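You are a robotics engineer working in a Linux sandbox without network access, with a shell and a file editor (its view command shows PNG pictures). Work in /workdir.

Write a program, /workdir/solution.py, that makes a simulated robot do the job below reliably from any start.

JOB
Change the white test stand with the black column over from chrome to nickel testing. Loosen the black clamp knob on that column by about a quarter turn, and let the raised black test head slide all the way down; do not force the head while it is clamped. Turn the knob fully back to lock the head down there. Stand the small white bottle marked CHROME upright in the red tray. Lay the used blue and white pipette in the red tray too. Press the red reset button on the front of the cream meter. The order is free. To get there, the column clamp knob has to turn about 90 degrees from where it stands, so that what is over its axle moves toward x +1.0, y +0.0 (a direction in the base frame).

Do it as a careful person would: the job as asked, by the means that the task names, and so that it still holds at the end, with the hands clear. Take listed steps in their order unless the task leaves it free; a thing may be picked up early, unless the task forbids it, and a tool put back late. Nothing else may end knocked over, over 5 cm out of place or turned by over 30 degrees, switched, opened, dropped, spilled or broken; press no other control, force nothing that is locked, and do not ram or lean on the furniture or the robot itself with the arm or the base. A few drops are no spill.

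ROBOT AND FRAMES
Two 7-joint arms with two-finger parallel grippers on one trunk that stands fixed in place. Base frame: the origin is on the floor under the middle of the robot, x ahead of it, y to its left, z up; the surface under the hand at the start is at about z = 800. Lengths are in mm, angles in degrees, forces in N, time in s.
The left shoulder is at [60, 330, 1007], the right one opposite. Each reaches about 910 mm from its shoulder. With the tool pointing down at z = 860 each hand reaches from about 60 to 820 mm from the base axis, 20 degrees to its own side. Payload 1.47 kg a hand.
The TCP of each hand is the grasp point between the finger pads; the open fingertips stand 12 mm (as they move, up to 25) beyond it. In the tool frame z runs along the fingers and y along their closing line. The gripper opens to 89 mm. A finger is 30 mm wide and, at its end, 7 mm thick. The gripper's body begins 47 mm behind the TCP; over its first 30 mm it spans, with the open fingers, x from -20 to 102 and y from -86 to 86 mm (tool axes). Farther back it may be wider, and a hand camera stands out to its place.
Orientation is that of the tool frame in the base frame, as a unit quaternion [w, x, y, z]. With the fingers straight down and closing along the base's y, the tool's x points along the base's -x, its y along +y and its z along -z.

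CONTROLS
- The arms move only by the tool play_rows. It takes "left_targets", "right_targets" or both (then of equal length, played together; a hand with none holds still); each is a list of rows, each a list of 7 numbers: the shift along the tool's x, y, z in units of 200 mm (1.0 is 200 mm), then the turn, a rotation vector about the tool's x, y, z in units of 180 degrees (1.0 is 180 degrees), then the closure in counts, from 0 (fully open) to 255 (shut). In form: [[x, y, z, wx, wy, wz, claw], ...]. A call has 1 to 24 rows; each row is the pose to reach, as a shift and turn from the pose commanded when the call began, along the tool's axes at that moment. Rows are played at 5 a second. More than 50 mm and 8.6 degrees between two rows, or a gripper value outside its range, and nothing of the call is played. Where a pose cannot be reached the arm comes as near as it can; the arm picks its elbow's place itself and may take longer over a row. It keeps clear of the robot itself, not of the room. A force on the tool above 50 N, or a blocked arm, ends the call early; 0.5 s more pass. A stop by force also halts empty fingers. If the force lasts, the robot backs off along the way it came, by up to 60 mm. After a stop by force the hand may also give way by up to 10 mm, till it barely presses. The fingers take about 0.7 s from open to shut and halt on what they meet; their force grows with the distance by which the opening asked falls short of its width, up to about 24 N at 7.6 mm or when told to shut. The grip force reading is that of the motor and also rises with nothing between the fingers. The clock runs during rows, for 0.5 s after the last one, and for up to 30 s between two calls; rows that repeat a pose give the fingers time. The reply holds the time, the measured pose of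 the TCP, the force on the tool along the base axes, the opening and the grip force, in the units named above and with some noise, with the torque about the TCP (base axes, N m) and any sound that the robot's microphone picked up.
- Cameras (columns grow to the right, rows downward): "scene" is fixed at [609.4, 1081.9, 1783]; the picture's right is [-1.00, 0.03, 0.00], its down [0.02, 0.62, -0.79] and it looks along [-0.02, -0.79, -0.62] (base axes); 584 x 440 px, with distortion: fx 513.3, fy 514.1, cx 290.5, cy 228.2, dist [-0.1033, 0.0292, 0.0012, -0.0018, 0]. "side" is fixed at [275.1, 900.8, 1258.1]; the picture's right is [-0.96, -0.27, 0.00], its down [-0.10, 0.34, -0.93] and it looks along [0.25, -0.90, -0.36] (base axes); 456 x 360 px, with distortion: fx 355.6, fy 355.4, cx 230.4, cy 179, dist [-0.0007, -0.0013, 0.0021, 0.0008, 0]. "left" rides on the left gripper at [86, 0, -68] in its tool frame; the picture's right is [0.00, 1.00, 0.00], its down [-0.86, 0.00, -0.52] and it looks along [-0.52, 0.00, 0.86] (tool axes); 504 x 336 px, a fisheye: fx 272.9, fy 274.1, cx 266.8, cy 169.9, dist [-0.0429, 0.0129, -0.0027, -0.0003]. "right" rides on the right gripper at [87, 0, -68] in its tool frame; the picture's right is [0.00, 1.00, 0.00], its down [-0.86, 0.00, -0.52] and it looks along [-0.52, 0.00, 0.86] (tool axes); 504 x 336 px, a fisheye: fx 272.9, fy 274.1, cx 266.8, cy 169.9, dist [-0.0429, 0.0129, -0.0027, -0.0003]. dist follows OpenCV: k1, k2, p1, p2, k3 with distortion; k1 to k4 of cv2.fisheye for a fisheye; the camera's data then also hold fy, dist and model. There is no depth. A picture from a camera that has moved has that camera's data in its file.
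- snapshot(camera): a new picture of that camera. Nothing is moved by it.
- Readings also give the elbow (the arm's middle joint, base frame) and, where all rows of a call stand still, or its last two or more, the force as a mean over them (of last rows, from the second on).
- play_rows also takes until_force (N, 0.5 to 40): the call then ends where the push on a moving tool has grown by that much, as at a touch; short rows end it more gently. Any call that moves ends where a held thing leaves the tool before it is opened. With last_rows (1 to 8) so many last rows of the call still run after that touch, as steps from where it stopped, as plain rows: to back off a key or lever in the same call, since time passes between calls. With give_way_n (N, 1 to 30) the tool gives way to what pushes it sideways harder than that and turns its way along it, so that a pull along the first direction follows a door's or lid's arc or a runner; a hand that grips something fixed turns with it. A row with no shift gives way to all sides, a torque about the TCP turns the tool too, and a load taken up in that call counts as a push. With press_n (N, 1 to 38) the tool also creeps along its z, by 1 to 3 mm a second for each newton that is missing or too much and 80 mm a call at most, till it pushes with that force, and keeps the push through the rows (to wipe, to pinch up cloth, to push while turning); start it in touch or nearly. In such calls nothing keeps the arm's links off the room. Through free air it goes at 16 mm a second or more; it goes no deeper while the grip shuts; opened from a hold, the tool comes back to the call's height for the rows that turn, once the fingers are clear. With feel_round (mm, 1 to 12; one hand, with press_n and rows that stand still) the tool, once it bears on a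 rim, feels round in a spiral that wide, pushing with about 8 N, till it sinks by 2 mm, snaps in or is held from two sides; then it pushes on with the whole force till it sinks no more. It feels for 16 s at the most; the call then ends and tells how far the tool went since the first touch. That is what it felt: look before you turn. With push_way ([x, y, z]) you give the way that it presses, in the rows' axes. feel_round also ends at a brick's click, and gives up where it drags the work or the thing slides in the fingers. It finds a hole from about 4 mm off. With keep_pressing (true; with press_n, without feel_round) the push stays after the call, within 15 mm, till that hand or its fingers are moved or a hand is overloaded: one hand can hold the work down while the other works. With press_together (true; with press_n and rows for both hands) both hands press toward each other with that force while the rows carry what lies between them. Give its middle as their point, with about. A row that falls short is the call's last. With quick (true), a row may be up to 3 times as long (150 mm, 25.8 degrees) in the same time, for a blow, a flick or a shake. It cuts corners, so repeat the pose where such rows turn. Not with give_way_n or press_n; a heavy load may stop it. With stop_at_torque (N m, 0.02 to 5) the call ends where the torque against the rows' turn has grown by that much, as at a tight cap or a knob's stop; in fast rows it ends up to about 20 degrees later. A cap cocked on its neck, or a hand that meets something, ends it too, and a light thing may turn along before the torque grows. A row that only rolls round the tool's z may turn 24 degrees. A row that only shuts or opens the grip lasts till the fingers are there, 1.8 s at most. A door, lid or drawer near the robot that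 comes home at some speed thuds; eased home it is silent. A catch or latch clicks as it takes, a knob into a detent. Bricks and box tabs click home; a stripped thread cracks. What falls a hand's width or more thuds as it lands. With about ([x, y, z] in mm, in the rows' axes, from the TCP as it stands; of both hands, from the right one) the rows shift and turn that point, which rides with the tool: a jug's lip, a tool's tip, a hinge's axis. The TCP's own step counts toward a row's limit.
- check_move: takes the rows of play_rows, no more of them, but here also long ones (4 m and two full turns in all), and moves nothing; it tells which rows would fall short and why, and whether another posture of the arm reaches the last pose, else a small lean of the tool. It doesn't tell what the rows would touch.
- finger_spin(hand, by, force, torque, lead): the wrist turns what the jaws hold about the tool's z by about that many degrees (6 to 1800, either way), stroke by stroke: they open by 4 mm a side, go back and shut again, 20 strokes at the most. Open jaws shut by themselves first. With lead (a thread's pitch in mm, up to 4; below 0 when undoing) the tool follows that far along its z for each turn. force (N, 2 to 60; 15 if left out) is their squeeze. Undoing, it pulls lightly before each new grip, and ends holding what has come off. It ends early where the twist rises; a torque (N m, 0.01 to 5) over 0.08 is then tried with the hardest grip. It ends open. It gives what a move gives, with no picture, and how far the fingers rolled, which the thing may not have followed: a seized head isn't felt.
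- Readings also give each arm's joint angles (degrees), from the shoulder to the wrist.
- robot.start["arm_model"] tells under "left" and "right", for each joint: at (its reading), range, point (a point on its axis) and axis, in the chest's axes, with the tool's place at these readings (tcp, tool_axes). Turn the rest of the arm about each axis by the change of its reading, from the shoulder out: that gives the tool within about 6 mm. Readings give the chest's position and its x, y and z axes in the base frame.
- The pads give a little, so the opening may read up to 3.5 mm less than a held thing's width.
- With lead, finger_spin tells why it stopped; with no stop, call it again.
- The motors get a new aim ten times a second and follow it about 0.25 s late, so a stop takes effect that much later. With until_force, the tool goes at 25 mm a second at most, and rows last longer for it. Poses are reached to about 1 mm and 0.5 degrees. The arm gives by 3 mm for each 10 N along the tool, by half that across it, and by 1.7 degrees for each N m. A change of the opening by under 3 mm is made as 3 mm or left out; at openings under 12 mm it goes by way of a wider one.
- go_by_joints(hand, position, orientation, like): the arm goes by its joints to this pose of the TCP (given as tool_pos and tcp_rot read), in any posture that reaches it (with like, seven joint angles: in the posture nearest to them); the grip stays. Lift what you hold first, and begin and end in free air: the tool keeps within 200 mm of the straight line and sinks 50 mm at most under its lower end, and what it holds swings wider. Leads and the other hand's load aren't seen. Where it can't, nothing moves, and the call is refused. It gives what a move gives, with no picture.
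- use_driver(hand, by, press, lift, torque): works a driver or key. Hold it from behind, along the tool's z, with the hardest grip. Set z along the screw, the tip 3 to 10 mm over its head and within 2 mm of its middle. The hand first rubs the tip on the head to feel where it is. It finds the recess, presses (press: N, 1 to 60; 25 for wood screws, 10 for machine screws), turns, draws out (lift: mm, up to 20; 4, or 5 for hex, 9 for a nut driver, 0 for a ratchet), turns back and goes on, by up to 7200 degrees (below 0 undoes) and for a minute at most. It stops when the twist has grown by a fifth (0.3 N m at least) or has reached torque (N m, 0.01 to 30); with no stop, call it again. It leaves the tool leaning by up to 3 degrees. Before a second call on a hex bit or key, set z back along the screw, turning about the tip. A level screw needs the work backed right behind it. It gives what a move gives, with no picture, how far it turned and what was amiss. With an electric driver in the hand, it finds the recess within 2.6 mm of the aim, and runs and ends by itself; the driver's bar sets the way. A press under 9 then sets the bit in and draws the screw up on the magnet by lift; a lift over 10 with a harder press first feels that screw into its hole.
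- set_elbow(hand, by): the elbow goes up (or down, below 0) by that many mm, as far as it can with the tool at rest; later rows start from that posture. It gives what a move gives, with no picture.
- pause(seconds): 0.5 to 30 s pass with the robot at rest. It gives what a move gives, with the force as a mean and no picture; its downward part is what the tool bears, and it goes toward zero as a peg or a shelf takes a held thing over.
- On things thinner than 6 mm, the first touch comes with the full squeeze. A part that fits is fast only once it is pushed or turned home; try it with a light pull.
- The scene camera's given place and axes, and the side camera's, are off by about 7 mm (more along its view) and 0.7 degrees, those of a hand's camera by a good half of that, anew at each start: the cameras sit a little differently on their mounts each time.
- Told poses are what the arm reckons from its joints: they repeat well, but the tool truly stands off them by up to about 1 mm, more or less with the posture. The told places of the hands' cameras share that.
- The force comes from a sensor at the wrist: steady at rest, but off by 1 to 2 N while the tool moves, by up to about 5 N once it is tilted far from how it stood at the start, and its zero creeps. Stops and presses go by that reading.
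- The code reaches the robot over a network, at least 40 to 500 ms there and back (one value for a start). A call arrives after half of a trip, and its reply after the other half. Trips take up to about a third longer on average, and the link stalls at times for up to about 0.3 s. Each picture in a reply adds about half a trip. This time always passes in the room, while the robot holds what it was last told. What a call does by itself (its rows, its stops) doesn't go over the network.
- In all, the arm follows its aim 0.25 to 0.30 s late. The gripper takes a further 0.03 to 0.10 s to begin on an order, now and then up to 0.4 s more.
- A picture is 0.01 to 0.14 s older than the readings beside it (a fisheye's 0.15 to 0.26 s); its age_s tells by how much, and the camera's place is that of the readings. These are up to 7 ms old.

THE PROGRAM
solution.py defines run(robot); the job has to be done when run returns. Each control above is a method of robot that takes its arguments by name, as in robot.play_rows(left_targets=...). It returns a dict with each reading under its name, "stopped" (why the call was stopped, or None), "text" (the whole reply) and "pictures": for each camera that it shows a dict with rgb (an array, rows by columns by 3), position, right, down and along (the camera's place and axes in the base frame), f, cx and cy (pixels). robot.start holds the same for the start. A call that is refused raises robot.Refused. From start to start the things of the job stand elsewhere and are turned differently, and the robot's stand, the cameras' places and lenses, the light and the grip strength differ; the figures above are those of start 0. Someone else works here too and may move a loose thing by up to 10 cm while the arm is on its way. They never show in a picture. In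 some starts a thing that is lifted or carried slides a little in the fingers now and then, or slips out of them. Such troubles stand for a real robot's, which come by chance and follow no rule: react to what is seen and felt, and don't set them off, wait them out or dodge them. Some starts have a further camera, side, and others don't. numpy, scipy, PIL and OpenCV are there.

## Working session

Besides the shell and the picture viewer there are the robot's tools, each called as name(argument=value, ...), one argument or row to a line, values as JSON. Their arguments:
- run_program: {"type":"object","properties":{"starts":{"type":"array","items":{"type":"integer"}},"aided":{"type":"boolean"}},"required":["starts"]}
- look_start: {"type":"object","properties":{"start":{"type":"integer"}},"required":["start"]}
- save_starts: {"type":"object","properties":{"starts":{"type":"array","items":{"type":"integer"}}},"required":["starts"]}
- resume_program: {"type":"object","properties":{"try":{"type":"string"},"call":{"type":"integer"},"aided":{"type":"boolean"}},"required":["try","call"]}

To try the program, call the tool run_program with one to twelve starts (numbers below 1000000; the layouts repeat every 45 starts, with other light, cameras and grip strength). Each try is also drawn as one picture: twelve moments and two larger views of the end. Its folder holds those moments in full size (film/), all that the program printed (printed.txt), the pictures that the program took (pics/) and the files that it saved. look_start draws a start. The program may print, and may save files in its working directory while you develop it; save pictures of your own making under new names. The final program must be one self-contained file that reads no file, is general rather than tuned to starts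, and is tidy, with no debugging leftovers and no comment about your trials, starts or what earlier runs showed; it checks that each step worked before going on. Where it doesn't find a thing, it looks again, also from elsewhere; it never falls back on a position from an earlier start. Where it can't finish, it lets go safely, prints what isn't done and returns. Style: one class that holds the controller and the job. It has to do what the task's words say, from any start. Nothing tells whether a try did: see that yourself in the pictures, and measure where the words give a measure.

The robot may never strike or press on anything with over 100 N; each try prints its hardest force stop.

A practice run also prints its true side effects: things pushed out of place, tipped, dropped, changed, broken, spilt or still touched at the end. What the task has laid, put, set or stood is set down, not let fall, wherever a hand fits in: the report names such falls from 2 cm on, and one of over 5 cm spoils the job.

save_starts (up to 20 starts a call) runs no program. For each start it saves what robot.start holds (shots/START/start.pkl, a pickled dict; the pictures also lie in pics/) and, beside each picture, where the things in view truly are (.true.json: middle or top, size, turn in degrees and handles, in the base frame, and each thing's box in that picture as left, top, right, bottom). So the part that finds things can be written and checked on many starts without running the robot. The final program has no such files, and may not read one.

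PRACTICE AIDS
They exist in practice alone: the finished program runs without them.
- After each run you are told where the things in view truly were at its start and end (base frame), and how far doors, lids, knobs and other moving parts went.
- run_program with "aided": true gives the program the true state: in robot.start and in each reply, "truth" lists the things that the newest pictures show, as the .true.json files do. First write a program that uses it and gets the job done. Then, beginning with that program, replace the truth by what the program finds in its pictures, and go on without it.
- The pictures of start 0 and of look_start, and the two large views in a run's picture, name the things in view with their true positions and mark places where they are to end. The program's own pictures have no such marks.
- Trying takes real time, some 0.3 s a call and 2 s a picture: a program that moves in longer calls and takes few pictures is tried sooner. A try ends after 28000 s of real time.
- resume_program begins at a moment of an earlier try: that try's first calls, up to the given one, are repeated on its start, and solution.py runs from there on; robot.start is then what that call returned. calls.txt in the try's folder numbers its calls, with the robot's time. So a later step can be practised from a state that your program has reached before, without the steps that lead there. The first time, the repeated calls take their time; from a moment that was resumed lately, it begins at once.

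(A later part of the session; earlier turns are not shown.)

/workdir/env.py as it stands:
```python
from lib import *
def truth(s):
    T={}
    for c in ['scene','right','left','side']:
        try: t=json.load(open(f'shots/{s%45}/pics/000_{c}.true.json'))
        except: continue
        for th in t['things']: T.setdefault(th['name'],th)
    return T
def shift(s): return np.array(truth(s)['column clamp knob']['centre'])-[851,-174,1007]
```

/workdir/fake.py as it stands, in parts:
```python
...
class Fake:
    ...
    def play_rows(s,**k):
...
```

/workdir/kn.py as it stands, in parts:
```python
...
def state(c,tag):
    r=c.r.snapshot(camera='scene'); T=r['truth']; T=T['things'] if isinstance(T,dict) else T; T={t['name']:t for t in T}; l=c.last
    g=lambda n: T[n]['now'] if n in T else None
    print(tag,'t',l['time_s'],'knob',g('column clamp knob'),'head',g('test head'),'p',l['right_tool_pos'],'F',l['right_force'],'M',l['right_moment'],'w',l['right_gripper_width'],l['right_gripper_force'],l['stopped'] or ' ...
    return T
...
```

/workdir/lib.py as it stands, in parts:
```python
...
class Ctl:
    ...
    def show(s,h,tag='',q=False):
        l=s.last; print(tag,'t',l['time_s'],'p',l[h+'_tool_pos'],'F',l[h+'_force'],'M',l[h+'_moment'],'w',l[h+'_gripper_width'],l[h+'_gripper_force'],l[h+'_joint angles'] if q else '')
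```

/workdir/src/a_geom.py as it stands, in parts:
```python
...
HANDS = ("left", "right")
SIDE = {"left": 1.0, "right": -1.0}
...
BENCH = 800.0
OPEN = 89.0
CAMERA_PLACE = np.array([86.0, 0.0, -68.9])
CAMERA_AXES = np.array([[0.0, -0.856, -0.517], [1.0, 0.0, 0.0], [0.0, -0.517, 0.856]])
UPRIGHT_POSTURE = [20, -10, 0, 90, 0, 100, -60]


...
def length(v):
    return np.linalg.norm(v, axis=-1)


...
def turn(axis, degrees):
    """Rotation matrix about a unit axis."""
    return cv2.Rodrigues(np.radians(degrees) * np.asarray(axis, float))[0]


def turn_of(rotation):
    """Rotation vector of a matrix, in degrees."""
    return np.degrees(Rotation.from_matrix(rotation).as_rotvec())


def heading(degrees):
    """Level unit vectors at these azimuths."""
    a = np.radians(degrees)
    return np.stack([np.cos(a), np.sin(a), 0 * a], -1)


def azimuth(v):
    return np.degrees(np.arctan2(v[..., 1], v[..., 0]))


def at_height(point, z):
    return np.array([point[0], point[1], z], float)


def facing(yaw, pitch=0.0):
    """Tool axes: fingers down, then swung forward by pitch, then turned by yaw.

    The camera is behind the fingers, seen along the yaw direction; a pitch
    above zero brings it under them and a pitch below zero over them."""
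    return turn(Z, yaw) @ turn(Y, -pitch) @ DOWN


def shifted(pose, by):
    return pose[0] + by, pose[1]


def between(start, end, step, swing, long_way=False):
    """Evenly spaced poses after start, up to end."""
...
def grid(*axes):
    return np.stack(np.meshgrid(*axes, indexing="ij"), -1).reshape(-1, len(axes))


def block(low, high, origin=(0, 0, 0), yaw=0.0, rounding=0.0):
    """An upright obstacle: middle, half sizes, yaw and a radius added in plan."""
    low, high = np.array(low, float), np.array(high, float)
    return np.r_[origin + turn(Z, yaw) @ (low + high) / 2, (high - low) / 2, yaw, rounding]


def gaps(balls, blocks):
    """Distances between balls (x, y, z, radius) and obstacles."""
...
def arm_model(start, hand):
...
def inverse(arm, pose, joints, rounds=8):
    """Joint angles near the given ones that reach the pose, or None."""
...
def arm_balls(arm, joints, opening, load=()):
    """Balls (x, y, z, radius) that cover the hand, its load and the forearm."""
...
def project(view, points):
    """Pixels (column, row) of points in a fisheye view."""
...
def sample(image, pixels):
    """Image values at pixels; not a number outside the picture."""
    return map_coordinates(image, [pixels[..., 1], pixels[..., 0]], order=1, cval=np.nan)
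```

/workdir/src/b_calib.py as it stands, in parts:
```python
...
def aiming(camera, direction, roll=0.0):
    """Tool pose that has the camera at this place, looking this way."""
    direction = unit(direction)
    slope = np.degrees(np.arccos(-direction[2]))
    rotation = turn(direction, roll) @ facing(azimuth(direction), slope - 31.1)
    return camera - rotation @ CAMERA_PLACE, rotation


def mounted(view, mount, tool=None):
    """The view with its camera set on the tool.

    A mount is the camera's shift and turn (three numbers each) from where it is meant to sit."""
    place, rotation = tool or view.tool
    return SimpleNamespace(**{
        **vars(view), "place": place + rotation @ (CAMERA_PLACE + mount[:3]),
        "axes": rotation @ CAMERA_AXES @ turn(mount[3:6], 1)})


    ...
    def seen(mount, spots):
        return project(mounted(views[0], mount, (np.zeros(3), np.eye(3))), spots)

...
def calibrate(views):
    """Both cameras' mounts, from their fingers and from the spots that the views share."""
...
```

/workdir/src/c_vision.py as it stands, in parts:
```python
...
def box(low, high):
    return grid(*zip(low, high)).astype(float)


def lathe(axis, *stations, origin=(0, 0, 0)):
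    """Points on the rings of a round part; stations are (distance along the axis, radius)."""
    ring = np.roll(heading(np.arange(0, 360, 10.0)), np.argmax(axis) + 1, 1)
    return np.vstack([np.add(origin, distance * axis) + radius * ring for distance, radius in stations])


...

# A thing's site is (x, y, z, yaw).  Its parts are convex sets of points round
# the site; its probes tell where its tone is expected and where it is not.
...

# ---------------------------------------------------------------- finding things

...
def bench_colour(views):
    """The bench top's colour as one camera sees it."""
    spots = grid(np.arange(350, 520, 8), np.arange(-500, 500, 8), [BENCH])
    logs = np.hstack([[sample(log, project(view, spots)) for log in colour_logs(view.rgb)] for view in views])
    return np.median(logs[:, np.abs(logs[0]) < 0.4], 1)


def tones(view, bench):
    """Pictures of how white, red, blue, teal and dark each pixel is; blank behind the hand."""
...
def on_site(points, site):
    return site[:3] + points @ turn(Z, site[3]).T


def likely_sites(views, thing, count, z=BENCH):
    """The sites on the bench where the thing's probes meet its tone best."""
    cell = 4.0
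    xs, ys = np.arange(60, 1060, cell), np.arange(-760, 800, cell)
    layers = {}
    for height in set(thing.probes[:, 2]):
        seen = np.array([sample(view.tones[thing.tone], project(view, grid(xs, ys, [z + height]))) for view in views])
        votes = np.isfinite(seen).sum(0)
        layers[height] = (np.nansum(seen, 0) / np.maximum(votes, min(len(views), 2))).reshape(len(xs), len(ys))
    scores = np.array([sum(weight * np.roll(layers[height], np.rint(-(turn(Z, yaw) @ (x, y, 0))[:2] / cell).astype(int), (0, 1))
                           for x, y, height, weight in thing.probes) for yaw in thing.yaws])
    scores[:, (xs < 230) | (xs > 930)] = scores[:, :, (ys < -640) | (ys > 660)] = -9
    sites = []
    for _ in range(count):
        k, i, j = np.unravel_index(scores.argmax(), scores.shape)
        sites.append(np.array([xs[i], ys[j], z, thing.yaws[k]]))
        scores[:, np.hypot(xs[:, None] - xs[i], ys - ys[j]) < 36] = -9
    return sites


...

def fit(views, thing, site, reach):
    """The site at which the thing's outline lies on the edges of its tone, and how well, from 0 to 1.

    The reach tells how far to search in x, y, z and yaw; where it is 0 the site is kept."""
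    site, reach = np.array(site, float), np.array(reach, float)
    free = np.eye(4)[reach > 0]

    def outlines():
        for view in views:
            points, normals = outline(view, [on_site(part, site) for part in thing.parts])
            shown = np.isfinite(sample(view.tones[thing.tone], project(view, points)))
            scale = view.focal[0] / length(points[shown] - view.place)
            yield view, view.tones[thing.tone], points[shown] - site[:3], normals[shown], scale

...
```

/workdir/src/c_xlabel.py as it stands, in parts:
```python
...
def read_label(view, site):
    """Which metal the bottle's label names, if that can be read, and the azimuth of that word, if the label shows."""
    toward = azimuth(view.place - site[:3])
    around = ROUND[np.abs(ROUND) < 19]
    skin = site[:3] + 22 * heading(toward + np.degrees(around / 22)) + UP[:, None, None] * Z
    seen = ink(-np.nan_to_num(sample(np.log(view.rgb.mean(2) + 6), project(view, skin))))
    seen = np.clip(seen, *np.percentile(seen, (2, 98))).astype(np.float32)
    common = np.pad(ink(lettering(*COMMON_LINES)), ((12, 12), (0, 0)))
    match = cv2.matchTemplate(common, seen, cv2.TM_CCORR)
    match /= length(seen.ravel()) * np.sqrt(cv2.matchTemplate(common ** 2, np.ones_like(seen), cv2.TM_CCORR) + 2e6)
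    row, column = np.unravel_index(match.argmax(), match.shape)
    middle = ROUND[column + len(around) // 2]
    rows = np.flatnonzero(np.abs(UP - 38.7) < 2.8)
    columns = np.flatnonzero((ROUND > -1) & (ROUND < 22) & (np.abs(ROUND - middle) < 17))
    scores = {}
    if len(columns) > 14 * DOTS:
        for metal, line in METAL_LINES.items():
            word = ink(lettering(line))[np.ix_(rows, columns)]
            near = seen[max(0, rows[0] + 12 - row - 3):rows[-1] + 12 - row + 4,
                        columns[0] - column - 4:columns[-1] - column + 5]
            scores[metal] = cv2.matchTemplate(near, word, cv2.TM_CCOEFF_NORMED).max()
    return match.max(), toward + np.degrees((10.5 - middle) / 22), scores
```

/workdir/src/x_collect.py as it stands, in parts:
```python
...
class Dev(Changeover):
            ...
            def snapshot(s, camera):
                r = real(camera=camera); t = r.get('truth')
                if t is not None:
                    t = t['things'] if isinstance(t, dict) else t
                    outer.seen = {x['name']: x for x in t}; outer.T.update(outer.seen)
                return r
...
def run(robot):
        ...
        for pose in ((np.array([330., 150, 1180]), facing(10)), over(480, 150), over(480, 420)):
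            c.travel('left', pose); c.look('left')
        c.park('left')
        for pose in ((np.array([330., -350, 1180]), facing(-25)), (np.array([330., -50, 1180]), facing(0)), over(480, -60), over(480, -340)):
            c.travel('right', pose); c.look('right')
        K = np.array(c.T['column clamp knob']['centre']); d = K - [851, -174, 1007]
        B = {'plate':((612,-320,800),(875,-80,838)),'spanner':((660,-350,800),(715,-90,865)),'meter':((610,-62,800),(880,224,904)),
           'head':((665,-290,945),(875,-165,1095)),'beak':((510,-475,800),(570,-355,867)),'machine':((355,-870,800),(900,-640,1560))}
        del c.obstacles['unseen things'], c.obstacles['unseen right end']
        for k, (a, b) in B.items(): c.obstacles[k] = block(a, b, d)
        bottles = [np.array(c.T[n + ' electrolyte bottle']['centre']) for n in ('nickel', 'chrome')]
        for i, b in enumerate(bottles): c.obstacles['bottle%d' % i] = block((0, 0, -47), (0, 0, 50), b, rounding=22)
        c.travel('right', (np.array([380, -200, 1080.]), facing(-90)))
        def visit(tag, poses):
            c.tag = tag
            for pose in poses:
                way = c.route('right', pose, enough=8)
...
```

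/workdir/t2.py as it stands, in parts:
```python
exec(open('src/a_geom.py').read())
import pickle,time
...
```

```bash
cd /workdir && mkdir -p old && cp -r src old/src0 && mv src/x_collect.py old/ && python3 - <<'E'
s=open('src/c_vision.py').read()
a=s.index("# A thing's site is"); b=s.index("# ---------------------------------------------------------------- finding things")
new='''def model(tone, *parts, **more):
    """What is known of a thing, round its site (x, y, z, yaw).

    parts: convex sets of points that stand out in its tone; probes: where that tone (or the hint's) is expected
    and where it is not; reach: how far a fit searches; least: the poorest fit that counts; bulk: the room it takes.
    For a thing to carry: balls that cover it, its width, and the TCP's heights at its grip and above it."""
    return SimpleNamespace(**{"tone": tone, "hint": tone, "parts": parts, **more})


BOTTLE = model(
    "white", lathe(Z, (0, 20), (3, 22), (56, 22), (62, 21), (70, 17), (79, 10)), lathe(Z, (79, 12), (97, 12)),
    probes=probes((0.5, [-8, 8], [-8, 8], [20, 50]), (-0.25, [-36, 36], [-12, 12], [20, 50]),
                  (-0.25, [-12, 12], [-36, 36], [20, 50]), (0.5, [0], [0], [90]), (-0.5, [-20, 20], [-20, 20], [90])),
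    yaws=[0], reach=(10, 10, 0, 0), least=0.33, bulk=[((0, 0, 0), (0, 0, 97), 22)],
    balls=np.array([(0, 0, 30, 22), (0, 0, 60, 22)] + [(*point, 8) for point in lathe(Z, (8, 14))[::4]]),
    width=44, grip=55, above=140, grip_yaws=range(0, 360, 20), tilts=(0, 15, 30, 40))
PIPETTE = model(
    "blue", lathe(X, (-43, 7), (-39, 10), (40, 10), origin=(0, 0, 11)),
    probes=probes((1, [-36, -24, 24, 36], [-4, 4], [12]), (-0.5, [-30, 0, 30], [-24, 24], [12]),
                  (-0.5, [-72, 72], [0], [12])),
    yaws=np.arange(0, 180, 10), reach=(10, 10, 0, 10), least=0.45, bulk=[((-140, 0, 0), (78, 0, 26), 13)],
    balls=np.array([(x, 0, 11, 4 if x < -75 else 17 if x == 48 else 11) for x in range(-147, 90, 15)]),
    width=20, grip=24, above=115, grip_yaws=(0, 180), tilts=(0,))
COLLAR_END = probes((1, [46, 50], [-12, 12], [18]), (-1, [-46, -50], [-12, 12], [18]),
                    (1, [-60, -66], [0], [14]), (-1, [60, 66], [0], [14]))
TRAY = model(
    "red", np.vstack([box((-134, -99, 58), (134, 99, 58)), box((-130, -95, 1), (130, 95, 1))]),
    probes=probes((1, [-120, -60, 0, 60, 120], [-84, 0, 84], [30]), (-0.5, [-152, 152], [-80, 0, 80], [30]),
                  (-0.5, [-110, 0, 110], [-116, 116], [30])),
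    yaws=np.arange(0, 180, 6), reach=(24, 24, 0, 8), least=0.48, inside=(128, 93), floor=4,
    bulk=[((-134, y - 3, 0), (134, y + 3, 58), 0) for y in (-96, 96)]
    + [((x - 3, -99, 0), (x + 3, 99, 58), 0) for x in (-131, 131)])
METER = model(
    "teal", np.array([(0.13 * (z - 59), y, z) for y in (-42, 218) for z in (43.5, 93)]),
    probes=probes((1, [0], np.arange(-40, 220, 16), [50, 68, 86]), (-0.4, [0], [-58, 234], [50, 68, 86]),
                  (-0.6, [-40, 40], [0, 90, 180], [68])),
    yaws=np.arange(-20, 21, 4), reach=(14, 14, 0, 5), least=0.28, bulk=[((-12, -55, 0), (255, 232, 104), 0)])
BUTTON = model("red", lathe(X, (0, 3.7), (4, 3.7)), reach=(0, 8, 8, 0), least=0.25, on_meter=np.array([-7, 0, 60.2]))
# The stand's site is on the bench under its knob.  Its bulk is its plate, the spanner
# on it, its head and the tall press that stands beside it.
STAND = model(
    "white", box((-235, -140, 26), (20, 94, 36)), hint="dark",
    probes=probes((1, [0], [-31], [87, 147, 207, 267]), (-0.5, [0], [-55, -7], [87, 147, 267]),
                  (1, [-140, -110], [-104, -76], [207]), (-1, [-125], [-140, -28], [207]), (-0.5, [0], [20], [207])),
    yaws=[-12, 0, 12], reach=(48, 48, 0, 14), least=0.3, knob_height=207, head_travel=90,
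    bulk=[((-239, -146, 0), (24, 94, 38), 0), ((-191, -176, 0), (-136, 84, 65), 0),
          ((-186, -116, 45), (24, 9, 295), 0), ((-496, -696, 0), (49, -468, 760), 0)])
HEAD = model(
    "dark", lathe(Y, (-4.5, 10), (2.5, 10)), box((-19.5, -50, -22), (18.5, -14, 18.5)),
    lathe(Z, (-75, 6.5), (85, 6.5), origin=(0, -31, 0)), box((-120, -56, -8), (0, -53, 9)),
    lathe(Y, (-115, 31), (-66, 31), origin=(-125.5, 0, 21)), reach=(12, 12, 12, 4), least=0.55)
THINGS = {"stand": STAND, "meter": METER, "tray": TRAY, "pipette": PIPETTE, "bottle": BOTTLE, "other bottle": BOTTLE}


'''
s=s[:a]+new+s[b:]
s=s.replace('''def likely_sites(views, thing, count, z=BENCH):''','''def likely_sites(views, thing, count):''')
s=s.replace("sample(view.tones[thing.tone], project(view, grid(xs, ys, [z + height])))","sample(view.tones[thing.hint], project(view, grid(xs, ys, [BENCH + height])))")
s=s.replace("np.array([xs[i], ys[j], z, thing.yaws[k]])","np.array([xs[i], ys[j], BENCH, thing.yaws[k]])")
s=s.replace("def fit(views, thing, site, reach):","def fit(views, thing, site, reach=None):").replace("np.array(reach, float)\n","np.array(reach or thing.reach, float)\n")
s=s.rstrip()+'''


def collar_ahead(views, site):
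    """The pipette's site, turned so that its collar and plunger lie toward the yaw."""
    spots = [(view, project(view, on_site(COLLAR_END[:, :3], site))) for view in views]
    shades = np.array([sample(view.tones["white"] - view.tones["dark"], pixels) for view, pixels in spots])
    shades = np.nan_to_num(shades - np.nanmean(shades, 1, keepdims=True))
    return site + (0, 0, 0, 180 * (shades.sum(0) @ COLLAR_END[:, 3] < 0))


def balls_at(thing, site):
    return np.c_[on_site(thing.balls[:, :3], site), thing.balls[:, 3]]


def tool_at(thing, site, hold):
    """The tool's pose for a thing at this site; a hold is the tool's yaw on the thing and its tilt."""
    return site[:3] + thing.grip * Z, facing(site[3] + hold[0], -hold[1])

'''
open('src/c_vision.py','w').write(s)
s=open('src/c_xlabel.py').read()
s=s.replace('''    return match.max(), toward + np.degrees((10.5 - middle) / 22), scores
''','''    word_at = toward + np.degrees((10.5 - middle) / 22)
    if match.max() < 0.33:
        return None, None
    if scores and max(scores.values()) > max(0.55, min(scores.values()) + 0.15):
        return max(scores, key=scores.get), word_at
    return None, word_at


''')
open('src/c_xlabel.py','w').write(s)
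E
cat > src/d_motion.py <<'E'
# ---------------------------------------------------------------- the robot

class Changeover:
    """The controller and the job."""

    def __init__(self, robot):
        self.robot = robot
        self.state = robot.start
        self.arms = {hand: arm_model(robot.start, hand) for hand in HANDS}
        self.closure = {hand: 0 for hand in HANDS}
        self.mounts, self.bench, self.sites = {}, {}, {}
        self.label_read = False
        self.knob, self.knob_turn, self.head_down = None, 0.0, False
        self.obstacles = {
            "bench": [block((200, -1500, 700), (1200, 1500, BENCH))],
            "small things": [block((200, -1500, 700), (1200, 1500, BENCH + 66))],
            "unseen things": [block((230, -1500, BENCH), (1200, 1500, 1000)),
                              block((250, -1500, BENCH), (1200, -520, 1800))],
            "robot": [block((-120, -450, 0), (160, 450, 745)), block((-40, -20, 745), (0, 20, 1800), rounding=35)]
            + [block((0, 0, -270), (0, 0, 70), arm.points[1], rounding=75) for arm in self.arms.values()]}

    # ------------------------------------------------------------ readings

    def pose(self, hand):
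        w, *xyz = self.state[hand + "_tcp_rot"]
        return np.array(self.state[hand + "_tool_pos"]), Rotation.from_quat([*xyz, w]).as_matrix()

    def joints(self, hand):
        return np.array(self.state[hand + "_joint angles"])

    def force(self, hand):
        return np.array(self.state[hand + "_force"])

    def opening(self, hand):
        return self.state[hand + "_gripper_width"]

    def holds(self, hand, width):
        return self.closure[hand] == 255 and -5 < self.opening(hand) - width < 4

    def look(self, hand):
        picture = self.robot.snapshot(camera=hand)["pictures"][hand]
        view = SimpleNamespace(
            hand=hand, tool=self.pose(hand), opening=self.opening(hand), rgb=picture["rgb"].astype(np.float32),
            focal=np.array([picture["f"], picture["fy"]]), centre=np.array([picture["cx"], picture["cy"]]),
            bend=np.r_[picture["dist"][::-1], 1])
        return self.prepared(view) if self.mounts else view

    def prepared(self, view):
        view = mounted(view, self.mounts[view.hand])
        view.tones = tones(view, self.bench[view.hand])
        return view

    # ------------------------------------------------------------ moving

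    def play(self, hand, poses, rest=2, **options):
        """Plays the poses in one call, then rests; tells whether it ran to its end."""
        place, rotation = self.pose(hand)
        rows = [np.r_[rotation.T @ (p - place) / 200, turn_of(rotation.T @ r) / 180].tolist()
                + [self.closure[hand]] for p, r in poses]
        self.state = self.robot.play_rows(**{hand + "_targets": rows + rows[-1:] * rest}, **options)
        return not self.state["stopped"]

    def follow(self, hand, poses, **options):
        for first in range(0, len(poses), 22):
            last = first + 22 >= len(poses)
            if not self.play(hand, poses[first:first + 22], rest=2 * last, **options):
                raise RuntimeError(f"the {hand} hand was {self.state['stopped']}")
            place, rotation = self.pose(hand)
            goal = poses[:first + 22][-1]
            if length(place - goal[0]) > 8 or length(turn_of(rotation.T @ goal[1])) > 3:
                raise RuntimeError(f"the {hand} hand fell short of its pose")

    def move(self, hand, pose, step=30, swing=7.5, **options):
        self.follow(hand, between(self.pose(hand), pose, step, swing), **options)

    def shift(self, hand, by, step=30):
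        self.move(hand, shifted(self.pose(hand), by), step)

    def feel(self, hand, by, step, force):
        """Shifts the hand in rows of this length till it meets that force; tells whether it did."""
        pose = self.pose(hand)
        return not self.play(hand, between(pose, shifted(pose, by), step, 1), rest=1, until_force=force)

    def grip(self, hand, opening):
        self.closure[hand] = int(np.clip(round(255 * (1 - opening / OPEN)), 0, 255))
        self.play(hand, [self.pose(hand)])

    def go_by_joints(self, hand, pose, like):
        self.state = self.robot.go_by_joints(
            hand=hand, position=pose[0].tolist(), like=list(like),
            orientation=np.roll(Rotation.from_matrix(pose[1]).as_quat(), 1).tolist())
        if length(self.pose(hand)[0] - pose[0]) > 10:
            raise RuntimeError(f"the {hand} arm did not change its posture")

    def in_reach(self, hand, pose):
        return length(pose[0] - 247 * pose[1][:, 2] - self.arms[hand].points[1]) < 705

    def blocks(self, ignore=()):
        return [shape for name, shapes in self.obstacles.items() if name not in ignore for shape in shapes]

    def plan(self, hand, targets, after=None, opening=OPEN, load=(), ignore=(), enough=0.0):
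        """Works out straight moves through the targets, from the present pose or a plan's end.

        Gives the poses, the last joint angles and the least room to any obstacle,
        or None where a pose is out of reach or the room is less than enough."""
        arm, other = self.arms[hand], HANDS[hand == "left"]
        blocks = np.array(self.blocks(ignore) + [
            block((0, 0, -r), (0, 0, r), ball, rounding=r + 15)
            for *ball, r in arm_balls(self.arms[other], self.joints(other), OPEN)])

        def room_at(joints):
            return gaps(arm_balls(arm, joints, opening, load), blocks)

        def leg(pose, joints, target, long_way):
            poses, room = between(pose, target, 30, 7.5, long_way), np.inf
            for pose in poses:
                joints = inverse(arm, pose, joints)
                rooms = None if joints is None else room_at(joints)
                if rooms is None or (rooms < needed).any():
                    return None
                room = min(room, rooms.min())
            return SimpleNamespace(poses=poses, joints=joints, room=room)

        whole = SimpleNamespace(poses=[], joints=after.joints if after else self.joints(hand), room=np.inf)
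        pose = after.poses[-1] if after else self.pose(hand)
        needed = np.minimum(enough, room_at(whole.joints) - 1)
        for target in targets:
            part = leg(pose, whole.joints, target, False)
            spin = turn_of(target[1] @ pose[1].T)
            if not part and abs(spin[2]) > max(30, 0.8 * length(spin)):
                part = leg(pose, whole.joints, target, True)
            if not part:
                return None
            whole = SimpleNamespace(poses=whole.poses + part.poses, joints=part.joints,
                                    room=min(whole.room, part.room))
            pose = target
        return whole

    def route(self, hand, target, heights=(1000, 1080, 940), enough=10.0, **options):
        """A plan for a free way to the target, over or round whatever stands between."""
        start = self.pose(hand)
        middle = np.array([350, (start[0][1] + target[0][1]) / 2, 1080])
        for via in ([], [(middle, target[1])], [(middle, facing(90 * SIDE[hand]))], [(middle, facing(180))]):
            for z in heights if self.in_reach(hand, target) else ():
                over = [(at_height(place, max(z, place[2])), rotation) for place, rotation in (start, target)]
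                way = self.plan(hand, [over[0], *via, over[1], target], enough=enough, **options)
                if way:
                    return way
        return None

    def travel(self, hand, target, **options):
        way = self.route(hand, target, **options)
        if not way:
            raise RuntimeError(f"the {hand} hand has no free way to {target[0].round()}")
        self.follow(hand, way.poses)

    def park(self, hand):
        rest = np.array([170, 400 * SIDE[hand], 1150]), facing(90 * SIDE[hand])
        if length(self.pose(hand)[0] - rest[0]) > 10:
            self.travel(hand, rest)

    def make_way_for(self, hand):
        self.park(HANDS[hand == "left"])

    def draw_in(self, hand):
        """Brings a hand before its shoulder without winding the wrist."""
        place, rotation = self.pose(hand)
        target, shoulder = np.array([270, 250 * SIDE[hand], 1180]), self.arms[hand].points[1]
        self.move(hand, (target, turn(Z, azimuth(target - shoulder) - azimuth(place - shoulder)) @ rotation))

E
cat > src/e_job.py <<'E'
    # ------------------------------------------------------------ finding

    def note(self, name, site):
        self.sites[name] = site
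        self.obstacles[name] = [block(low, high, site[:3], site[3], rounding)
                                for low, high, rounding in THINGS[name].bulk]

    def in_tray(self, points, margin=0.0):
        tray = self.sites["tray"]
        return (np.abs((points - tray[:3]) @ turn(Z, tray[3]))[..., :2] < np.add(TRAY.inside, margin)).all()

    def survey(self, offset=(0, 0, 0)):
        """Pictures of the whole bench, from both hands."""
        views = []
        for hand, ahead, below in (("left", [(150, 10)], (150, 420)), ("right", [(-350, -25), (-50, 0)], (-60, -340))):
            self.make_way_for(hand)
            for pose in ([(np.array([330, y, 1180]), facing(yaw, 8)) for y, yaw in ahead]
                         + [looking_down((480, y, 1200)) for y in below]):
                self.travel(hand, shifted(pose, offset))
                views.append(self.look(hand))
        return views

    def detect(self, name, views, anywhere=True):
        """Looks for a thing where it was last seen, or else anywhere in the views; tells whether it is there."""
        thing = THINGS[name]

        def fitted(site):
            if thing in (BOTTLE, PIPETTE):
                site = np.r_[site[:2], BENCH + TRAY.floor * self.in_tray(site[:3]), site[3]]
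                others = [shape for other in {"stand", "meter", "bottle", "other bottle"} - {name}
                          for shape in self.obstacles.get(other, [])]
                if gaps(np.array([[*site[:2], BENCH + 20, 0]]), np.array(others)).min() < 12:
                    return site, 0.0
            return fit(views, thing, site)

        site, quality = fitted(self.sites[name]) if name in self.sites else (None, 0.0)
        if anywhere and quality < thing.least + 0.12:
            site, quality = max([(site, quality)] + [fitted(guess) for guess in likely_sites(views, thing, thing.guesses)],
                                key=lambda found: found[1])
        if quality < thing.least:
            return False
        self.note(name, collar_ahead(views, site) if thing is PIPETTE else site)
        return True

    def locate(self, hand, name):
        """Finds a thing anew from where the hand is, or else from higher up; tells whether it has stayed put."""
        before = self.sites[name]
        for rise in (0, 70, 110):
            if rise:
                way = self.plan(hand, [shifted(self.pose(hand), rise * Z)], ignore=self.obstacles)
                if not way:
                    break
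                self.follow(hand, way.poses)
            if self.detect(name, [self.look(hand)], anywhere=rise > 0):
                change = self.sites[name] - before
                return not rise and length(change[:2]) < 8 and abs((change[3] + 180) % 360 - 180) < 6
        raise RuntimeError(f"the {name} is not where it was")

    def take_stock(self, names, views=None):
        """Finds these things, looking again from other places for any that does not show."""
        for offset in ((0, 0, 0), (-40, 40, 20), (10, -30, -40)):
            views = views or self.survey(offset)
            missing = []
            for name in names:
                if missing and missing[0] in ("stand", "meter", "tray") or not self.detect(name, views):
                    missing.append(name)
            if not missing:
                return
            names, views = missing, None
        raise RuntimeError("not found: " + ", ".join(missing))

    def get_ready(self):
        views = [self.look(hand) for hand in HANDS]
        for hand in HANDS:
            self.draw_in(hand)
        views += self.survey()
        self.mounts = calibrate(views)
        self.bench = {hand: bench_colour([mounted(view, self.mounts[hand]) for view in views if view.hand == hand])
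                      for hand in HANDS}
        self.take_stock(list(THINGS), [self.prepared(view) for view in views])
        del self.obstacles["unseen things"]

    def read_labels(self):
        """Reads the bottles till one tells its metal, and makes "bottle" the one marked CHROME."""
        names = sorted(("bottle", "other bottle"), key=lambda name: length(self.sites[name][:2]))
        for first_side in (180, 115, 245, 55, 305, 0, 150, 210):
            for name in names:
                side = first_side
                for _ in range(2):
                    metal, side = self.read_from(name, side)
                    if metal:
                        if (metal == "chrome") != (name == "bottle"):
                            for name, site in zip(names, [self.sites[name] for name in names[::-1]]):
                                self.note(name, site)
                        self.label_read = True
                        return
                    if side is None:
                        break
        raise RuntimeError("neither bottle's label could be read")

    def read_from(self, name, side):
        """Looks at a bottle from about this azimuth; gives the metal and the side that names it, as far as seen."""
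        middle = self.sites[name][:3] + 36 * Z
        hand = "right" if middle[1] < 100 else "left"
        self.make_way_for(hand)
        for aside, roll, slope in grid((0, 20, -20), (0, 30, -30), (42, 52)):
            away = turn(Z, side + aside) @ turn(Y, -slope) @ X
            way = self.route(hand, aiming(middle + 155 * away, -away, roll), heights=(1020,), enough=6)
            if way:
                back = way.poses[-2::-1] + [self.pose(hand)]
                self.follow(hand, way.poses)
                view = self.look(hand)
                self.follow(hand, back)
                if not self.detect(name, [view], anywhere=False):
                    raise RuntimeError(f"the {name} is not where it was")
                return read_label(view, self.sites[name])
        return None, None

    # ------------------------------------------------------------ carrying

    def free_spots(self, name, sites):
        """Those of the sites that leave about the most room round the thing."""
        blocks = np.array(self.blocks(ignore=(name, "bench", "small things")))
        rooms = np.array([gaps(balls_at(THINGS[name], site), blocks).min() for site in sites])
        return [site for site, room in zip(sites, rooms) if room > max(5, min(rooms.max(), 28) - 4)]

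    def tray_spots(self, name):
        """Sites for the thing in the tray; the pipette goes aslant, leaving a corner near the right arm free."""
        tray, shoulder = self.sites["tray"], self.arms["right"].points[1]
        if name == "pipette":
            sites = [np.r_[on_site((31.5 * heading(yaw) + (0, aside, TRAY.floor)), tray), tray[3] + yaw]
                     for yaw in (32, -32, 148, -148, 0, 180) for aside in (0, -30, 30)]
            return sorted(self.free_spots(name, sites),
                          key=lambda site: abs(heading(site[3]) @ (tray[:3] - shoulder)))
        sites = [np.r_[on_site(point, tray), 0] for point in grid(range(-80, 81, 10), range(-48, 49, 8), [TRAY.floor])]
        return sorted(self.free_spots(name, sites), key=lambda site: length(site[:3] - shoulder))[:3]

    def handover_spots(self, name):
        """Sites on the bench before the meter, where both hands reach."""
        sites = [np.r_[on_site((x, y, 0), self.sites["meter"]), yaw]
                 for x, y, yaw in grid((-170, -130), range(-200, 101, 25), (90, 270, 0, 180))]
        sites = [site for site in sites if not self.in_tray(site[:3], 10)]
        return sorted(self.free_spots(name, sites), key=lambda site: abs(site[1]))[:4]

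    def come_over(self, hand, name, options, load=()):
        """Brings the hand over one of the (site, hold) options that it can go down on with room to spare."""
        thing, shoulder, best = THINGS[name], self.arms[hand].points[1], None

        def twist(option):
            """How far the wrist would be from the middle of its turning range, in rough steps."""
            (site, hold) = option
            return abs((site[3] + hold[0] - azimuth(site[:3] - shoulder)) % 360 - 180) // thing.twist_step

        ignore = (name,) if len(load) else ()
        for site, hold in sorted(options, key=twist):
            pose = tool_at(thing, site, hold)
            if not self.in_reach(hand, pose):
                continue
            opening = thing.width + 28
            way = self.route(hand, (site[:3] + thing.above * Z, pose[1]), opening=opening, load=load, ignore=ignore,
                             **({"heights": (940, 1000, 1080)} if len(load) else {}))
            down = way and self.plan(hand, [pose], way, opening, ignore=(name, "bench", "small things"), enough=2)
            if down and (not best or down.room > best[0]):
                best = down.room, way, site, hold
            if best and best[0] > 14:
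                break
        if not best:
            raise RuntimeError(f"the {hand} hand cannot come over a place for the {name}")
        self.follow(hand, best[1].poses)
        return best[2:]

    def pick(self, hand, name, tilt):
        """Grips and lifts the thing; gives the hold."""
        thing = THINGS[name]
        self.make_way_for(hand)
        self.grip(hand, thing.width + 28)
        for _ in range(4):
            _, hold = self.come_over(hand, name, [(self.sites[name], (yaw, tilt)) for yaw in thing.grip_yaws])
            if self.locate(hand, name):
                break
        else:
            raise RuntimeError(f"the {name} does not stay put")
        place, rotation = tool_at(thing, self.sites[name], hold)
        self.move(hand, (place + (thing.above - thing.grip - 30) * Z, rotation))
        if self.feel(hand, place - self.pose(hand)[0], 5, 6):
            raise RuntimeError(f"the fingers met something beside the {name}")
        self.grip(hand, 0)
        if not self.holds(hand, thing.width):
            raise RuntimeError(f"the fingers missed the {name}")
        self.shift(hand, (thing.above - thing.grip) * Z, step=12)
        return hold

    def put(self, hand, name, hold, spots):
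        """Sets the held thing down by touch on one of the spots, and finds it there."""
        thing = THINGS[name]
        place, rotation = tool_at(thing, np.zeros(4), hold)
        load = np.c_[(thing.balls[:, :3] - place) @ rotation, thing.balls[:, 3]]
        for _ in range(4):
            site, _ = self.come_over(hand, name, [(spot + (0, 0, 0, yaw), hold) for spot in spots(name)
                                                  for yaw in thing.free_yaws], load)
            if not self.in_tray(site[:3]) or self.locate(hand, "tray"):
                break
        else:
            raise RuntimeError("the tray does not stay put")
        height = site[2] + thing.grip
        if self.feel(hand, (height + 20 - self.pose(hand)[0][2]) * Z, 5, 5):
            raise RuntimeError(f"the {name} met something on its way down")
        if not self.feel(hand, -30 * Z, 1.5, 4) or not self.holds(hand, thing.width):
            raise RuntimeError(f"the {name} did not touch down")
        self.grip(hand, thing.width + 28)
        self.note(name, site)
        self.move(hand, (site[:3] + thing.above * Z, self.pose(hand)[1]), step=15)
        self.locate(hand, name)

    def is_away(self, name):
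        return self.in_tray(balls_at(THINGS[name], self.sites[name])[:, :3])

    def put_away(self, name):
        """Carries a thing into the tray, by way of the bench where no hand reaches both."""
        thing = THINGS[name]

        def carriers(spots):
            def reaches(hand, tilt, site):
                yaw = azimuth(site[:3] - self.arms[hand].points[1]) + 180 - site[3]
                return self.in_reach(hand, shifted(tool_at(thing, site, (yaw, tilt)), 100 * Z))

            ends = spots(name)
            return [(hand, tilt) for tilt in thing.tilts for hand in HANDS
                    if reaches(hand, tilt, self.sites[name]) and any(reaches(hand, tilt, end) for end in ends)]

        for _ in range(2):
            spots = self.tray_spots if carriers(self.tray_spots) else self.handover_spots
            if self.is_away(name) or not carriers(spots):
                break
            hand, tilt = carriers(spots)[0]
            self.put(hand, name, self.pick(hand, name, tilt), spots)
        if not self.is_away(name):
            raise RuntimeError(f"the {name} is not in the tray")

    def put_pipette_away(self):
        self.put_away("pipette")

    def put_bottle_away(self):
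        if not self.label_read:
            self.read_labels()
        self.put_away("bottle")

    # ------------------------------------------------------------ the meter

    def press_reset(self):
        meter = self.sites["meter"]
        button, inward = np.r_[on_site(BUTTON.on_meter, meter), meter[3]], heading(meter[3])

        def poised(back, up, rotation):
            """The pose that has the shut fingers' leading corner before the button."""
            return button[:3] - back * inward + up * Z - rotation @ (-14, 0, 21.5), rotation

        for hand, yaw in [(hand, yaw) for yaw in (0, 20, -20, 35, -35) for hand in HANDS[::-1]]:
            rotation = facing(meter[3] + yaw, 32)
            self.make_way_for(hand)
            way = self.route(hand, poised(60, 50, rotation))
            if way and self.plan(hand, [poised(20, 0, rotation)], way, 0, ignore=("small things",), enough=4):
                break
        else:
            raise RuntimeError("no hand can come at the reset button")
        self.follow(hand, way.poses)
        views = [self.look(hand)]
        self.move(hand, poised(45, 20, rotation))
        button, quality = fit(views + [self.look(hand)], BUTTON, button)
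        if quality < BUTTON.least:
            raise RuntimeError("the reset button is not to be seen")
        self.grip(hand, 0)
        self.move(hand, poised(7, 1, rotation), step=8)
        idle = self.force(hand)
        for _ in range(20):
            self.play(hand, [shifted(self.pose(hand), 0.9 * inward)])
            clicked = "click" in self.state["text"]
            if clicked or (idle - self.force(hand)) @ inward > 5:
                break
        self.move(hand, poised(40, 0, rotation), step=15)
        self.move(hand, poised(60, 70, rotation))
        self.grip(hand, OPEN)
        if not clicked:
            raise RuntimeError("the reset button did not click")

    # ------------------------------------------------------------ the stand

    def knob_pose(self, slope, back=0.0):
        """The right hand's pose at the knob, with the fingers sloping down across its axle."""
        rotation = turn(Z, self.knob[3]) @ turn(Y, slope) @ turn(Z, -10) @ np.column_stack([Y, Z, X])
        return self.knob[:3] - rotation @ (KNOB_IN_HAND + back * Z), rotation

    def find_knob(self, stops):
        views = []
        for slope, back in stops:
            self.move("right", self.knob_pose(slope, back), step=20)
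            views.append(self.look("right"))
        self.knob, quality = fit(views, HEAD, self.knob)
        if quality < HEAD.least:
            raise RuntimeError("the test head is not where it should be")

    def grip_knob(self, slope):
        self.grip("right", 40)
        self.move("right", self.knob_pose(slope), step=8, swing=5)
        self.grip("right", 0)
        if not self.holds("right", 23):
            raise RuntimeError("the fingers missed the knob")

    def turn_knob(self, degrees, step=3.0, **options):
        """Turns the gripped knob; tells whether it went all the way."""
        (place, rotation), axle = self.pose("right"), heading(self.knob[3] + 90)
        arm = rotation @ KNOB_IN_HAND
        turns = [turn(axle, a) for a in np.linspace(0, degrees, 1 + int(np.ceil(abs(degrees) / step)))[1:]]
        whole = self.play("right", [(place + arm - t @ arm, t @ rotation) for t in turns], **options)
        self.knob_turn += turn_of(self.pose("right")[1] @ rotation.T) @ axle
        return whole

    def lower_head(self):
        """Loosens the knob by a quarter turn and eases the head down on it."""
        self.grip("right", 40)
        self.move("right", self.knob_pose(0, 50))
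        while self.knob_turn < 87:
            self.grip_knob(0)
            if not self.turn_knob(min(45, 90 - self.knob_turn)):
                raise RuntimeError("the knob does not turn")
        top = self.pose("right")[0][2]
        if self.feel("right", -10 * Z, 0.7, 5) or self.feel("right", -70 * Z, 4, 8):
            raise RuntimeError("the test head does not slide")
        touched = self.feel("right", -22 * Z, 1, 6)
        drop = top - self.pose("right")[0][2]
        self.knob = self.knob - (0, 0, STAND.head_travel, 0)
        self.head_down = True
        if not touched or abs(drop - STAND.head_travel) > 8:
            raise RuntimeError("the test head did not come to its lower stop")
        self.shift("right", 1.0 * Z)

    def lock_head(self):
        """Turns the knob back, stroke by stroke, to its stop."""
        for stroke in range(4):
            if stroke or not self.holds("right", 23):
                self.grip_knob(45)
            if not self.turn_knob(-33, step=1.5, stop_at_torque=0.25) and self.knob_turn < 12:
                self.turn_knob(-2)
                return
        raise RuntimeError("the knob did not come to its stop")

    def change_head(self):
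        stand, hub = self.sites["stand"], (np.array([400, -200, 1120]), facing(-90))
        if self.knob is None:
            self.knob = stand + (0, 0, STAND.knob_height, 0)
        self.make_way_for("right")
        self.travel("right", hub)
        upright, clear = self.joints("right"), shifted(self.knob_pose(35, 150), (1067 - self.knob[2]) * Z)
        self.go_by_joints("right", clear, LEVEL_POSTURE)
        try:
            if not self.head_down:
                self.find_knob([(35, 150), (40, 60), (0, 60)])
                self.lower_head()
            else:
                self.find_knob([(35, 150), (40, 60)])
            self.lock_head()
            self.grip("right", 40)
            self.move("right", self.knob_pose(25, 50), step=10)
            self.grip("right", OPEN)
            self.find_knob([(25, 60), (35, 150)])
        finally:
            if self.closure["right"] == 255:
                self.grip("right", 40)
                self.shift("right", -60 * self.pose("right")[1][:, 2], step=10)
            self.move("right", clear)
            self.go_by_joints("right", hub, upright)
        if abs(self.knob[2] - BENCH - STAND.knob_height + STAND.head_travel) > 6:
            raise RuntimeError("the test head is not down")

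    # ------------------------------------------------------------ the job

    def let_go(self, hand):
        """Sets down whatever the hand holds, and takes the hand up and away."""
        if self.closure[hand] == 255 and self.opening(hand) > 10:
            for _ in range(5):
                if self.feel(hand, -50 * Z, 2.5, 4):
                    break
        if self.closure[hand] == 255:
            self.grip(hand, self.opening(hand) + 28)
        self.park(hand)
        self.grip(hand, OPEN)

    def work(self):
        steps = {"lay the pipette in the tray": self.put_pipette_away,
                 "stand the chrome bottle in the tray": self.put_bottle_away,
                 "press the reset button": self.press_reset,
                 "lower the test head and lock it": self.change_head}
        troubles = (RuntimeError, self.robot.Refused)
        try:
            self.get_ready()
            for _ in range(4):
                for step, action in list(steps.items()):
                    try:
                        action()
                        del steps[step]
                    except troubles as trouble:
                        print(f"Could not {step} yet: {trouble}")
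                        for hand in HANDS:
                            self.let_go(hand)
                        self.take_stock(["tray", "pipette", "other bottle", "bottle"])
            for hand in HANDS:
                self.let_go(hand)
        except troubles as trouble:
            print(f"Giving up: {trouble}")
        print("Not done: " + "; ".join(steps) if steps else "The changeover is done.")


def run(robot):
    Changeover(robot).work()
E
python3 - <<'E'
s=open('src/c_vision.py').read()
s=s.replace("yaws=[0], reach=(10, 10, 0, 0), least=0.33,","yaws=[0], guesses=8, reach=(10, 10, 0, 0), least=0.33,")
s=s.replace("grip_yaws=range(0, 360, 20), tilts=(0, 15, 30, 40))","grip_yaws=range(0, 360, 20), free_yaws=range(0, 360, 20), twist_step=20,\n    tilts=(0, 15, 30, 40))")
s=s.replace("yaws=np.arange(0, 180, 10), reach","yaws=np.arange(0, 180, 10), guesses=3, reach")
s=s.replace("grip_yaws=(0, 180), tilts=(0,))","grip_yaws=(0, 180), free_yaws=(0,), twist_step=130, tilts=(0,))")
s=s.replace("yaws=np.arange(0, 180, 6), reach","yaws=np.arange(0, 180, 6), guesses=2, reach")
s=s.replace("yaws=np.arange(-20, 21, 4), reach","yaws=np.arange(-20, 21, 4), guesses=3, reach")
s=s.replace("yaws=[-12, 0, 12], reach","yaws=[-12, 0, 12], guesses=2, reach")
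open('src/c_vision.py','w').write(s)
s=open('src/a_geom.py').read()
s=s.replace("UPRIGHT_POSTURE = [20, -10, 0, 90, 0, 100, -60]\n","LEVEL_POSTURE = [20, 20, 0, 100, -60, 25, -25]\nKNOB_IN_HAND = np.array([-7.0, 0.0, 11.0])\n")
open('src/a_geom.py','w').write(s)
s=open('src/b_calib.py').read()
s=s.replace('''def mounted(''','''def looking_down(camera):
    """Tool pose that has the camera at this place, looking straight down."""
    rotation = facing(180, -31)
    return camera - rotation @ CAMERA_PLACE, rotation


def mounted(''')
open('src/b_calib.py','w').write(s)
E
cat > mk.sh <<'E'
#!/bin/bash
# mk.sh [dev]: builds solution.py
cd /workdir
if [ "$1" = dev ]; then cat src/[a-e]*.py src/x_dev.py > solution.py; else cat src/[a-e]*.py > solution.py; fi
python3 -c "import ast;ast.parse(open('solution.py').read())" && wc -l solution.py
E
chmod +x mk.sh
cat > src/x_dev.py <<'E'


import pickle, sys, time, traceback
np.set_printoptions(precision=1, suppress=True, linewidth=200)
LOG, EVENTS = [], []
def event(c, *a):
    EVENTS.append('%6.1f %5.1f ' % (c.state.get('time_s', 0), time.process_time()) + ' '.join(str(np.round(x, 2) if isinstance(x, (float, np.ndarray)) else x) for x in a))
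_fit, _read = fit, read_label
def fit(views, thing, site, reach=None):
    r = _fit(views, thing, site, reach)
    EVENTS.append('        fit %s n%d %s q%.2f' % ([k for k, v in globals().items() if v is thing][0], len(views), r[0], r[1])); return r
def read_label(view, site):
    r = _read(view, site); EVENTS.append('        label %s' % (r,)); return r
class Dev(Changeover):
    def look(self, hand):
        v = Changeover.look(self, hand)
        d = {k: x for k, x in vars(v).items() if k != 'tones'}; d['rgb'] = v.rgb.astype(np.uint8)
        d['tag'] = '/'.join(f.name for f in traceback.extract_stack()[:-1] if hasattr(Changeover, f.name)); d['sites'] = dict(self.sites)
        LOG.append(d); event(self, 'look', len(LOG) - 1, hand, d['tag'], v.tool[0]); return v
    def play(self, hand, poses, rest=2, **o):
        r = Changeover.play(self, hand, poses, rest, **o)
        event(self, '  play', sys._getframe(1).f_code.co_name, hand[0], len(poses), self.pose(hand)[0], 'F', self.force(hand), 'w', self.opening(hand), 'k%.0f' % self.knob_turn if self.knob_turn else '', (self.state['stopped'] or '')[:110], [x for x in self.state.get('text', '').split('\n') if 'heard' in x] or '')
        return r
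def run(robot):
    c = Dev(robot)
    try: c.work()
    finally:
        pickle.dump(dict(views=LOG, mounts=c.mounts, bench=c.bench), open('log.pkl', 'wb')); open('events.txt', 'w').write('\n'.join(EVENTS) + '\n')
E
./mk.sh dev
```

```text
1196 solution.py
```

```bash
cd /workdir && cat > off.py <<'E'
"""offline planning check with true places"""
import sys,time,glob,types
from fake import Fake,np,env
S=types.ModuleType('S')
for f in sorted(glob.glob('src/[a-e]*.py')): exec(compile(open(f).read(),f,'exec'),S.__dict__)
np.set_printoptions(precision=0,suppress=True,linewidth=200)
from types import SimpleNamespace as NS
def sites(n):
    T=env.truth(n); d=env.shift(n); g=lambda k:T[k]
    p=g('pipette'); t=g('reject tray'); c=g('chrome electrolyte bottle')
    return {'stand':np.r_[d+[851,-173,800],0],'meter':np.r_[d+[628.2,-7.3,800],-1.7],'tray':np.r_[t['top'][:2],800,t['yaw']],
      'pipette':np.r_[S.at_height(p['centre'],800)+46.5*S.heading(p['yaw']),p['yaw']],'bottle':np.r_[c['centre'][:2],800,0],'other bottle':np.r_[d+[552,-280,800],0]},{'bottle':c['yaw']-63,'other bottle':-123-63}
class Off(S.Changeover):
    def look(s,hand): s.looks+=1; return NS(hand=hand,tool=s.pose(hand),place=s.pose(hand)[0]+s.pose(hand)[1]@S.CAMERA_PLACE)
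    def get_ready(s):
        for h in S.HANDS: s.draw_in(h)
        s.survey()
        for k,v in s.true.items(): s.note(k,v)
        del s.obstacles['unseen things']
    def detect(s,*a,**k): return True
    def holds(s,h,w): return s.closure[h]==255
    def feel(s,hand,by,step,force):
        if step==1.5: s.shift(hand,by*2/3); return True
        if step==1: s.shift(hand,by*10/22); return True
        s.shift(hand,by); return False
    def turn_knob(s,deg,step=3,**k):
        stop=s.knob_turn+deg<0; super().turn_knob(max(deg,-s.knob_turn-.01),step); return not stop
    def pick(s,hand,name,tilt):
        h=super().pick(hand,name,tilt); s.out.append(f'{name[0]}:{hand[0]}{tilt}'); return h
    def press_reset(s):
        super().press_reset(); s.out.append('btn:'+s.robot.trace[-1][0][0])
def go(n,seed=None):
    f=Fake(S,n); f.st['stopped']=None; f.st['text']='click'; f.start=f.st; c=Off(f); c.true,words=sites(n); c.looks=0; c.out=[]
    if seed is not None:
        rng=np.random.default_rng(seed*100+n); name=('tray','pipette','bottle')[seed%3]
        for k,v in c.true.items(): c.note(k,v)
        d=env.shift(n)
        for _ in range(200):
            s=c.true[name]+np.r_[rng.uniform(50,100)*S.heading(rng.uniform(0,360)),rng.uniform(-25,25)]
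            th=S.THINGS[name]; B=S.balls_at(th,s) if name!='tray' else np.c_[S.on_site(S.grid(range(-130,131,20),range(-95,96,19),[20]),s),np.full(14*11,5)]
            if S.gaps(B,np.array(c.blocks((name,'bench','small things','unseen things')))).min()>10 and s[0]-d[0]>(400 if name=='tray' else 375): break
        c.true[name]=s; c.out.append(f'moved {name} {s[:2]}')
        for k in c.true: del c.obstacles[k]
        c.sites={}
    def read_label(view,site):
        name=min(words,key=lambda k:S.length(c.true[k][:2]-site[:2])); e=abs((S.azimuth(view.place-site[:3])-words[name]+180)%360-180); c.out.append('L')
        return (('chrome' if name=='bottle' else 'nickel') if e<25 else None),(words[name] if e<75 else None)
    S.read_label=read_label; S.fit=lambda v,t,s,r=None:(s,1)
    msgs=[]; S.print=lambda m:msgs.append(m); t=time.process_time(); c.work()
    return f'{n} {" ".join(c.out)} rows {f.rows} looks {c.looks} {time.process_time()-t:.0f}s '+' | '.join(m for m in msgs if 'is done' not in m)[:400]
if __name__=='__main__':
    from multiprocessing import Pool
    seed=None if len(sys.argv)<2 or sys.argv[1]=='-' else int(sys.argv[1]); N=[int(a) for a in sys.argv[2:]] or range(45)
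    with Pool(2) as p:
        for r in p.starmap(go,[(n,seed) for n in N]): print(r)
E
export OMP_NUM_THREADS=1 OPENBLAS_NUM_THREADS=1; time python3 off.py
```

```text
Traceback (most recent call last):
  File "/workdir/off.py", line 5, in <module>
    for f in sorted(glob.glob('src/[a-e]*.py')): exec(compile(open(f).read(),f,'exec'),S.__dict__)
                                                      ~~~~~~~^^^^^^^^^^^^^^^^^^^^^^^^^
  File "src/e_job.py", line 3
    def note(self, name, site):
IndentationError: unexpected indent

real	0m0.662s
user	0m0.437s
sys	0m0.108s
```

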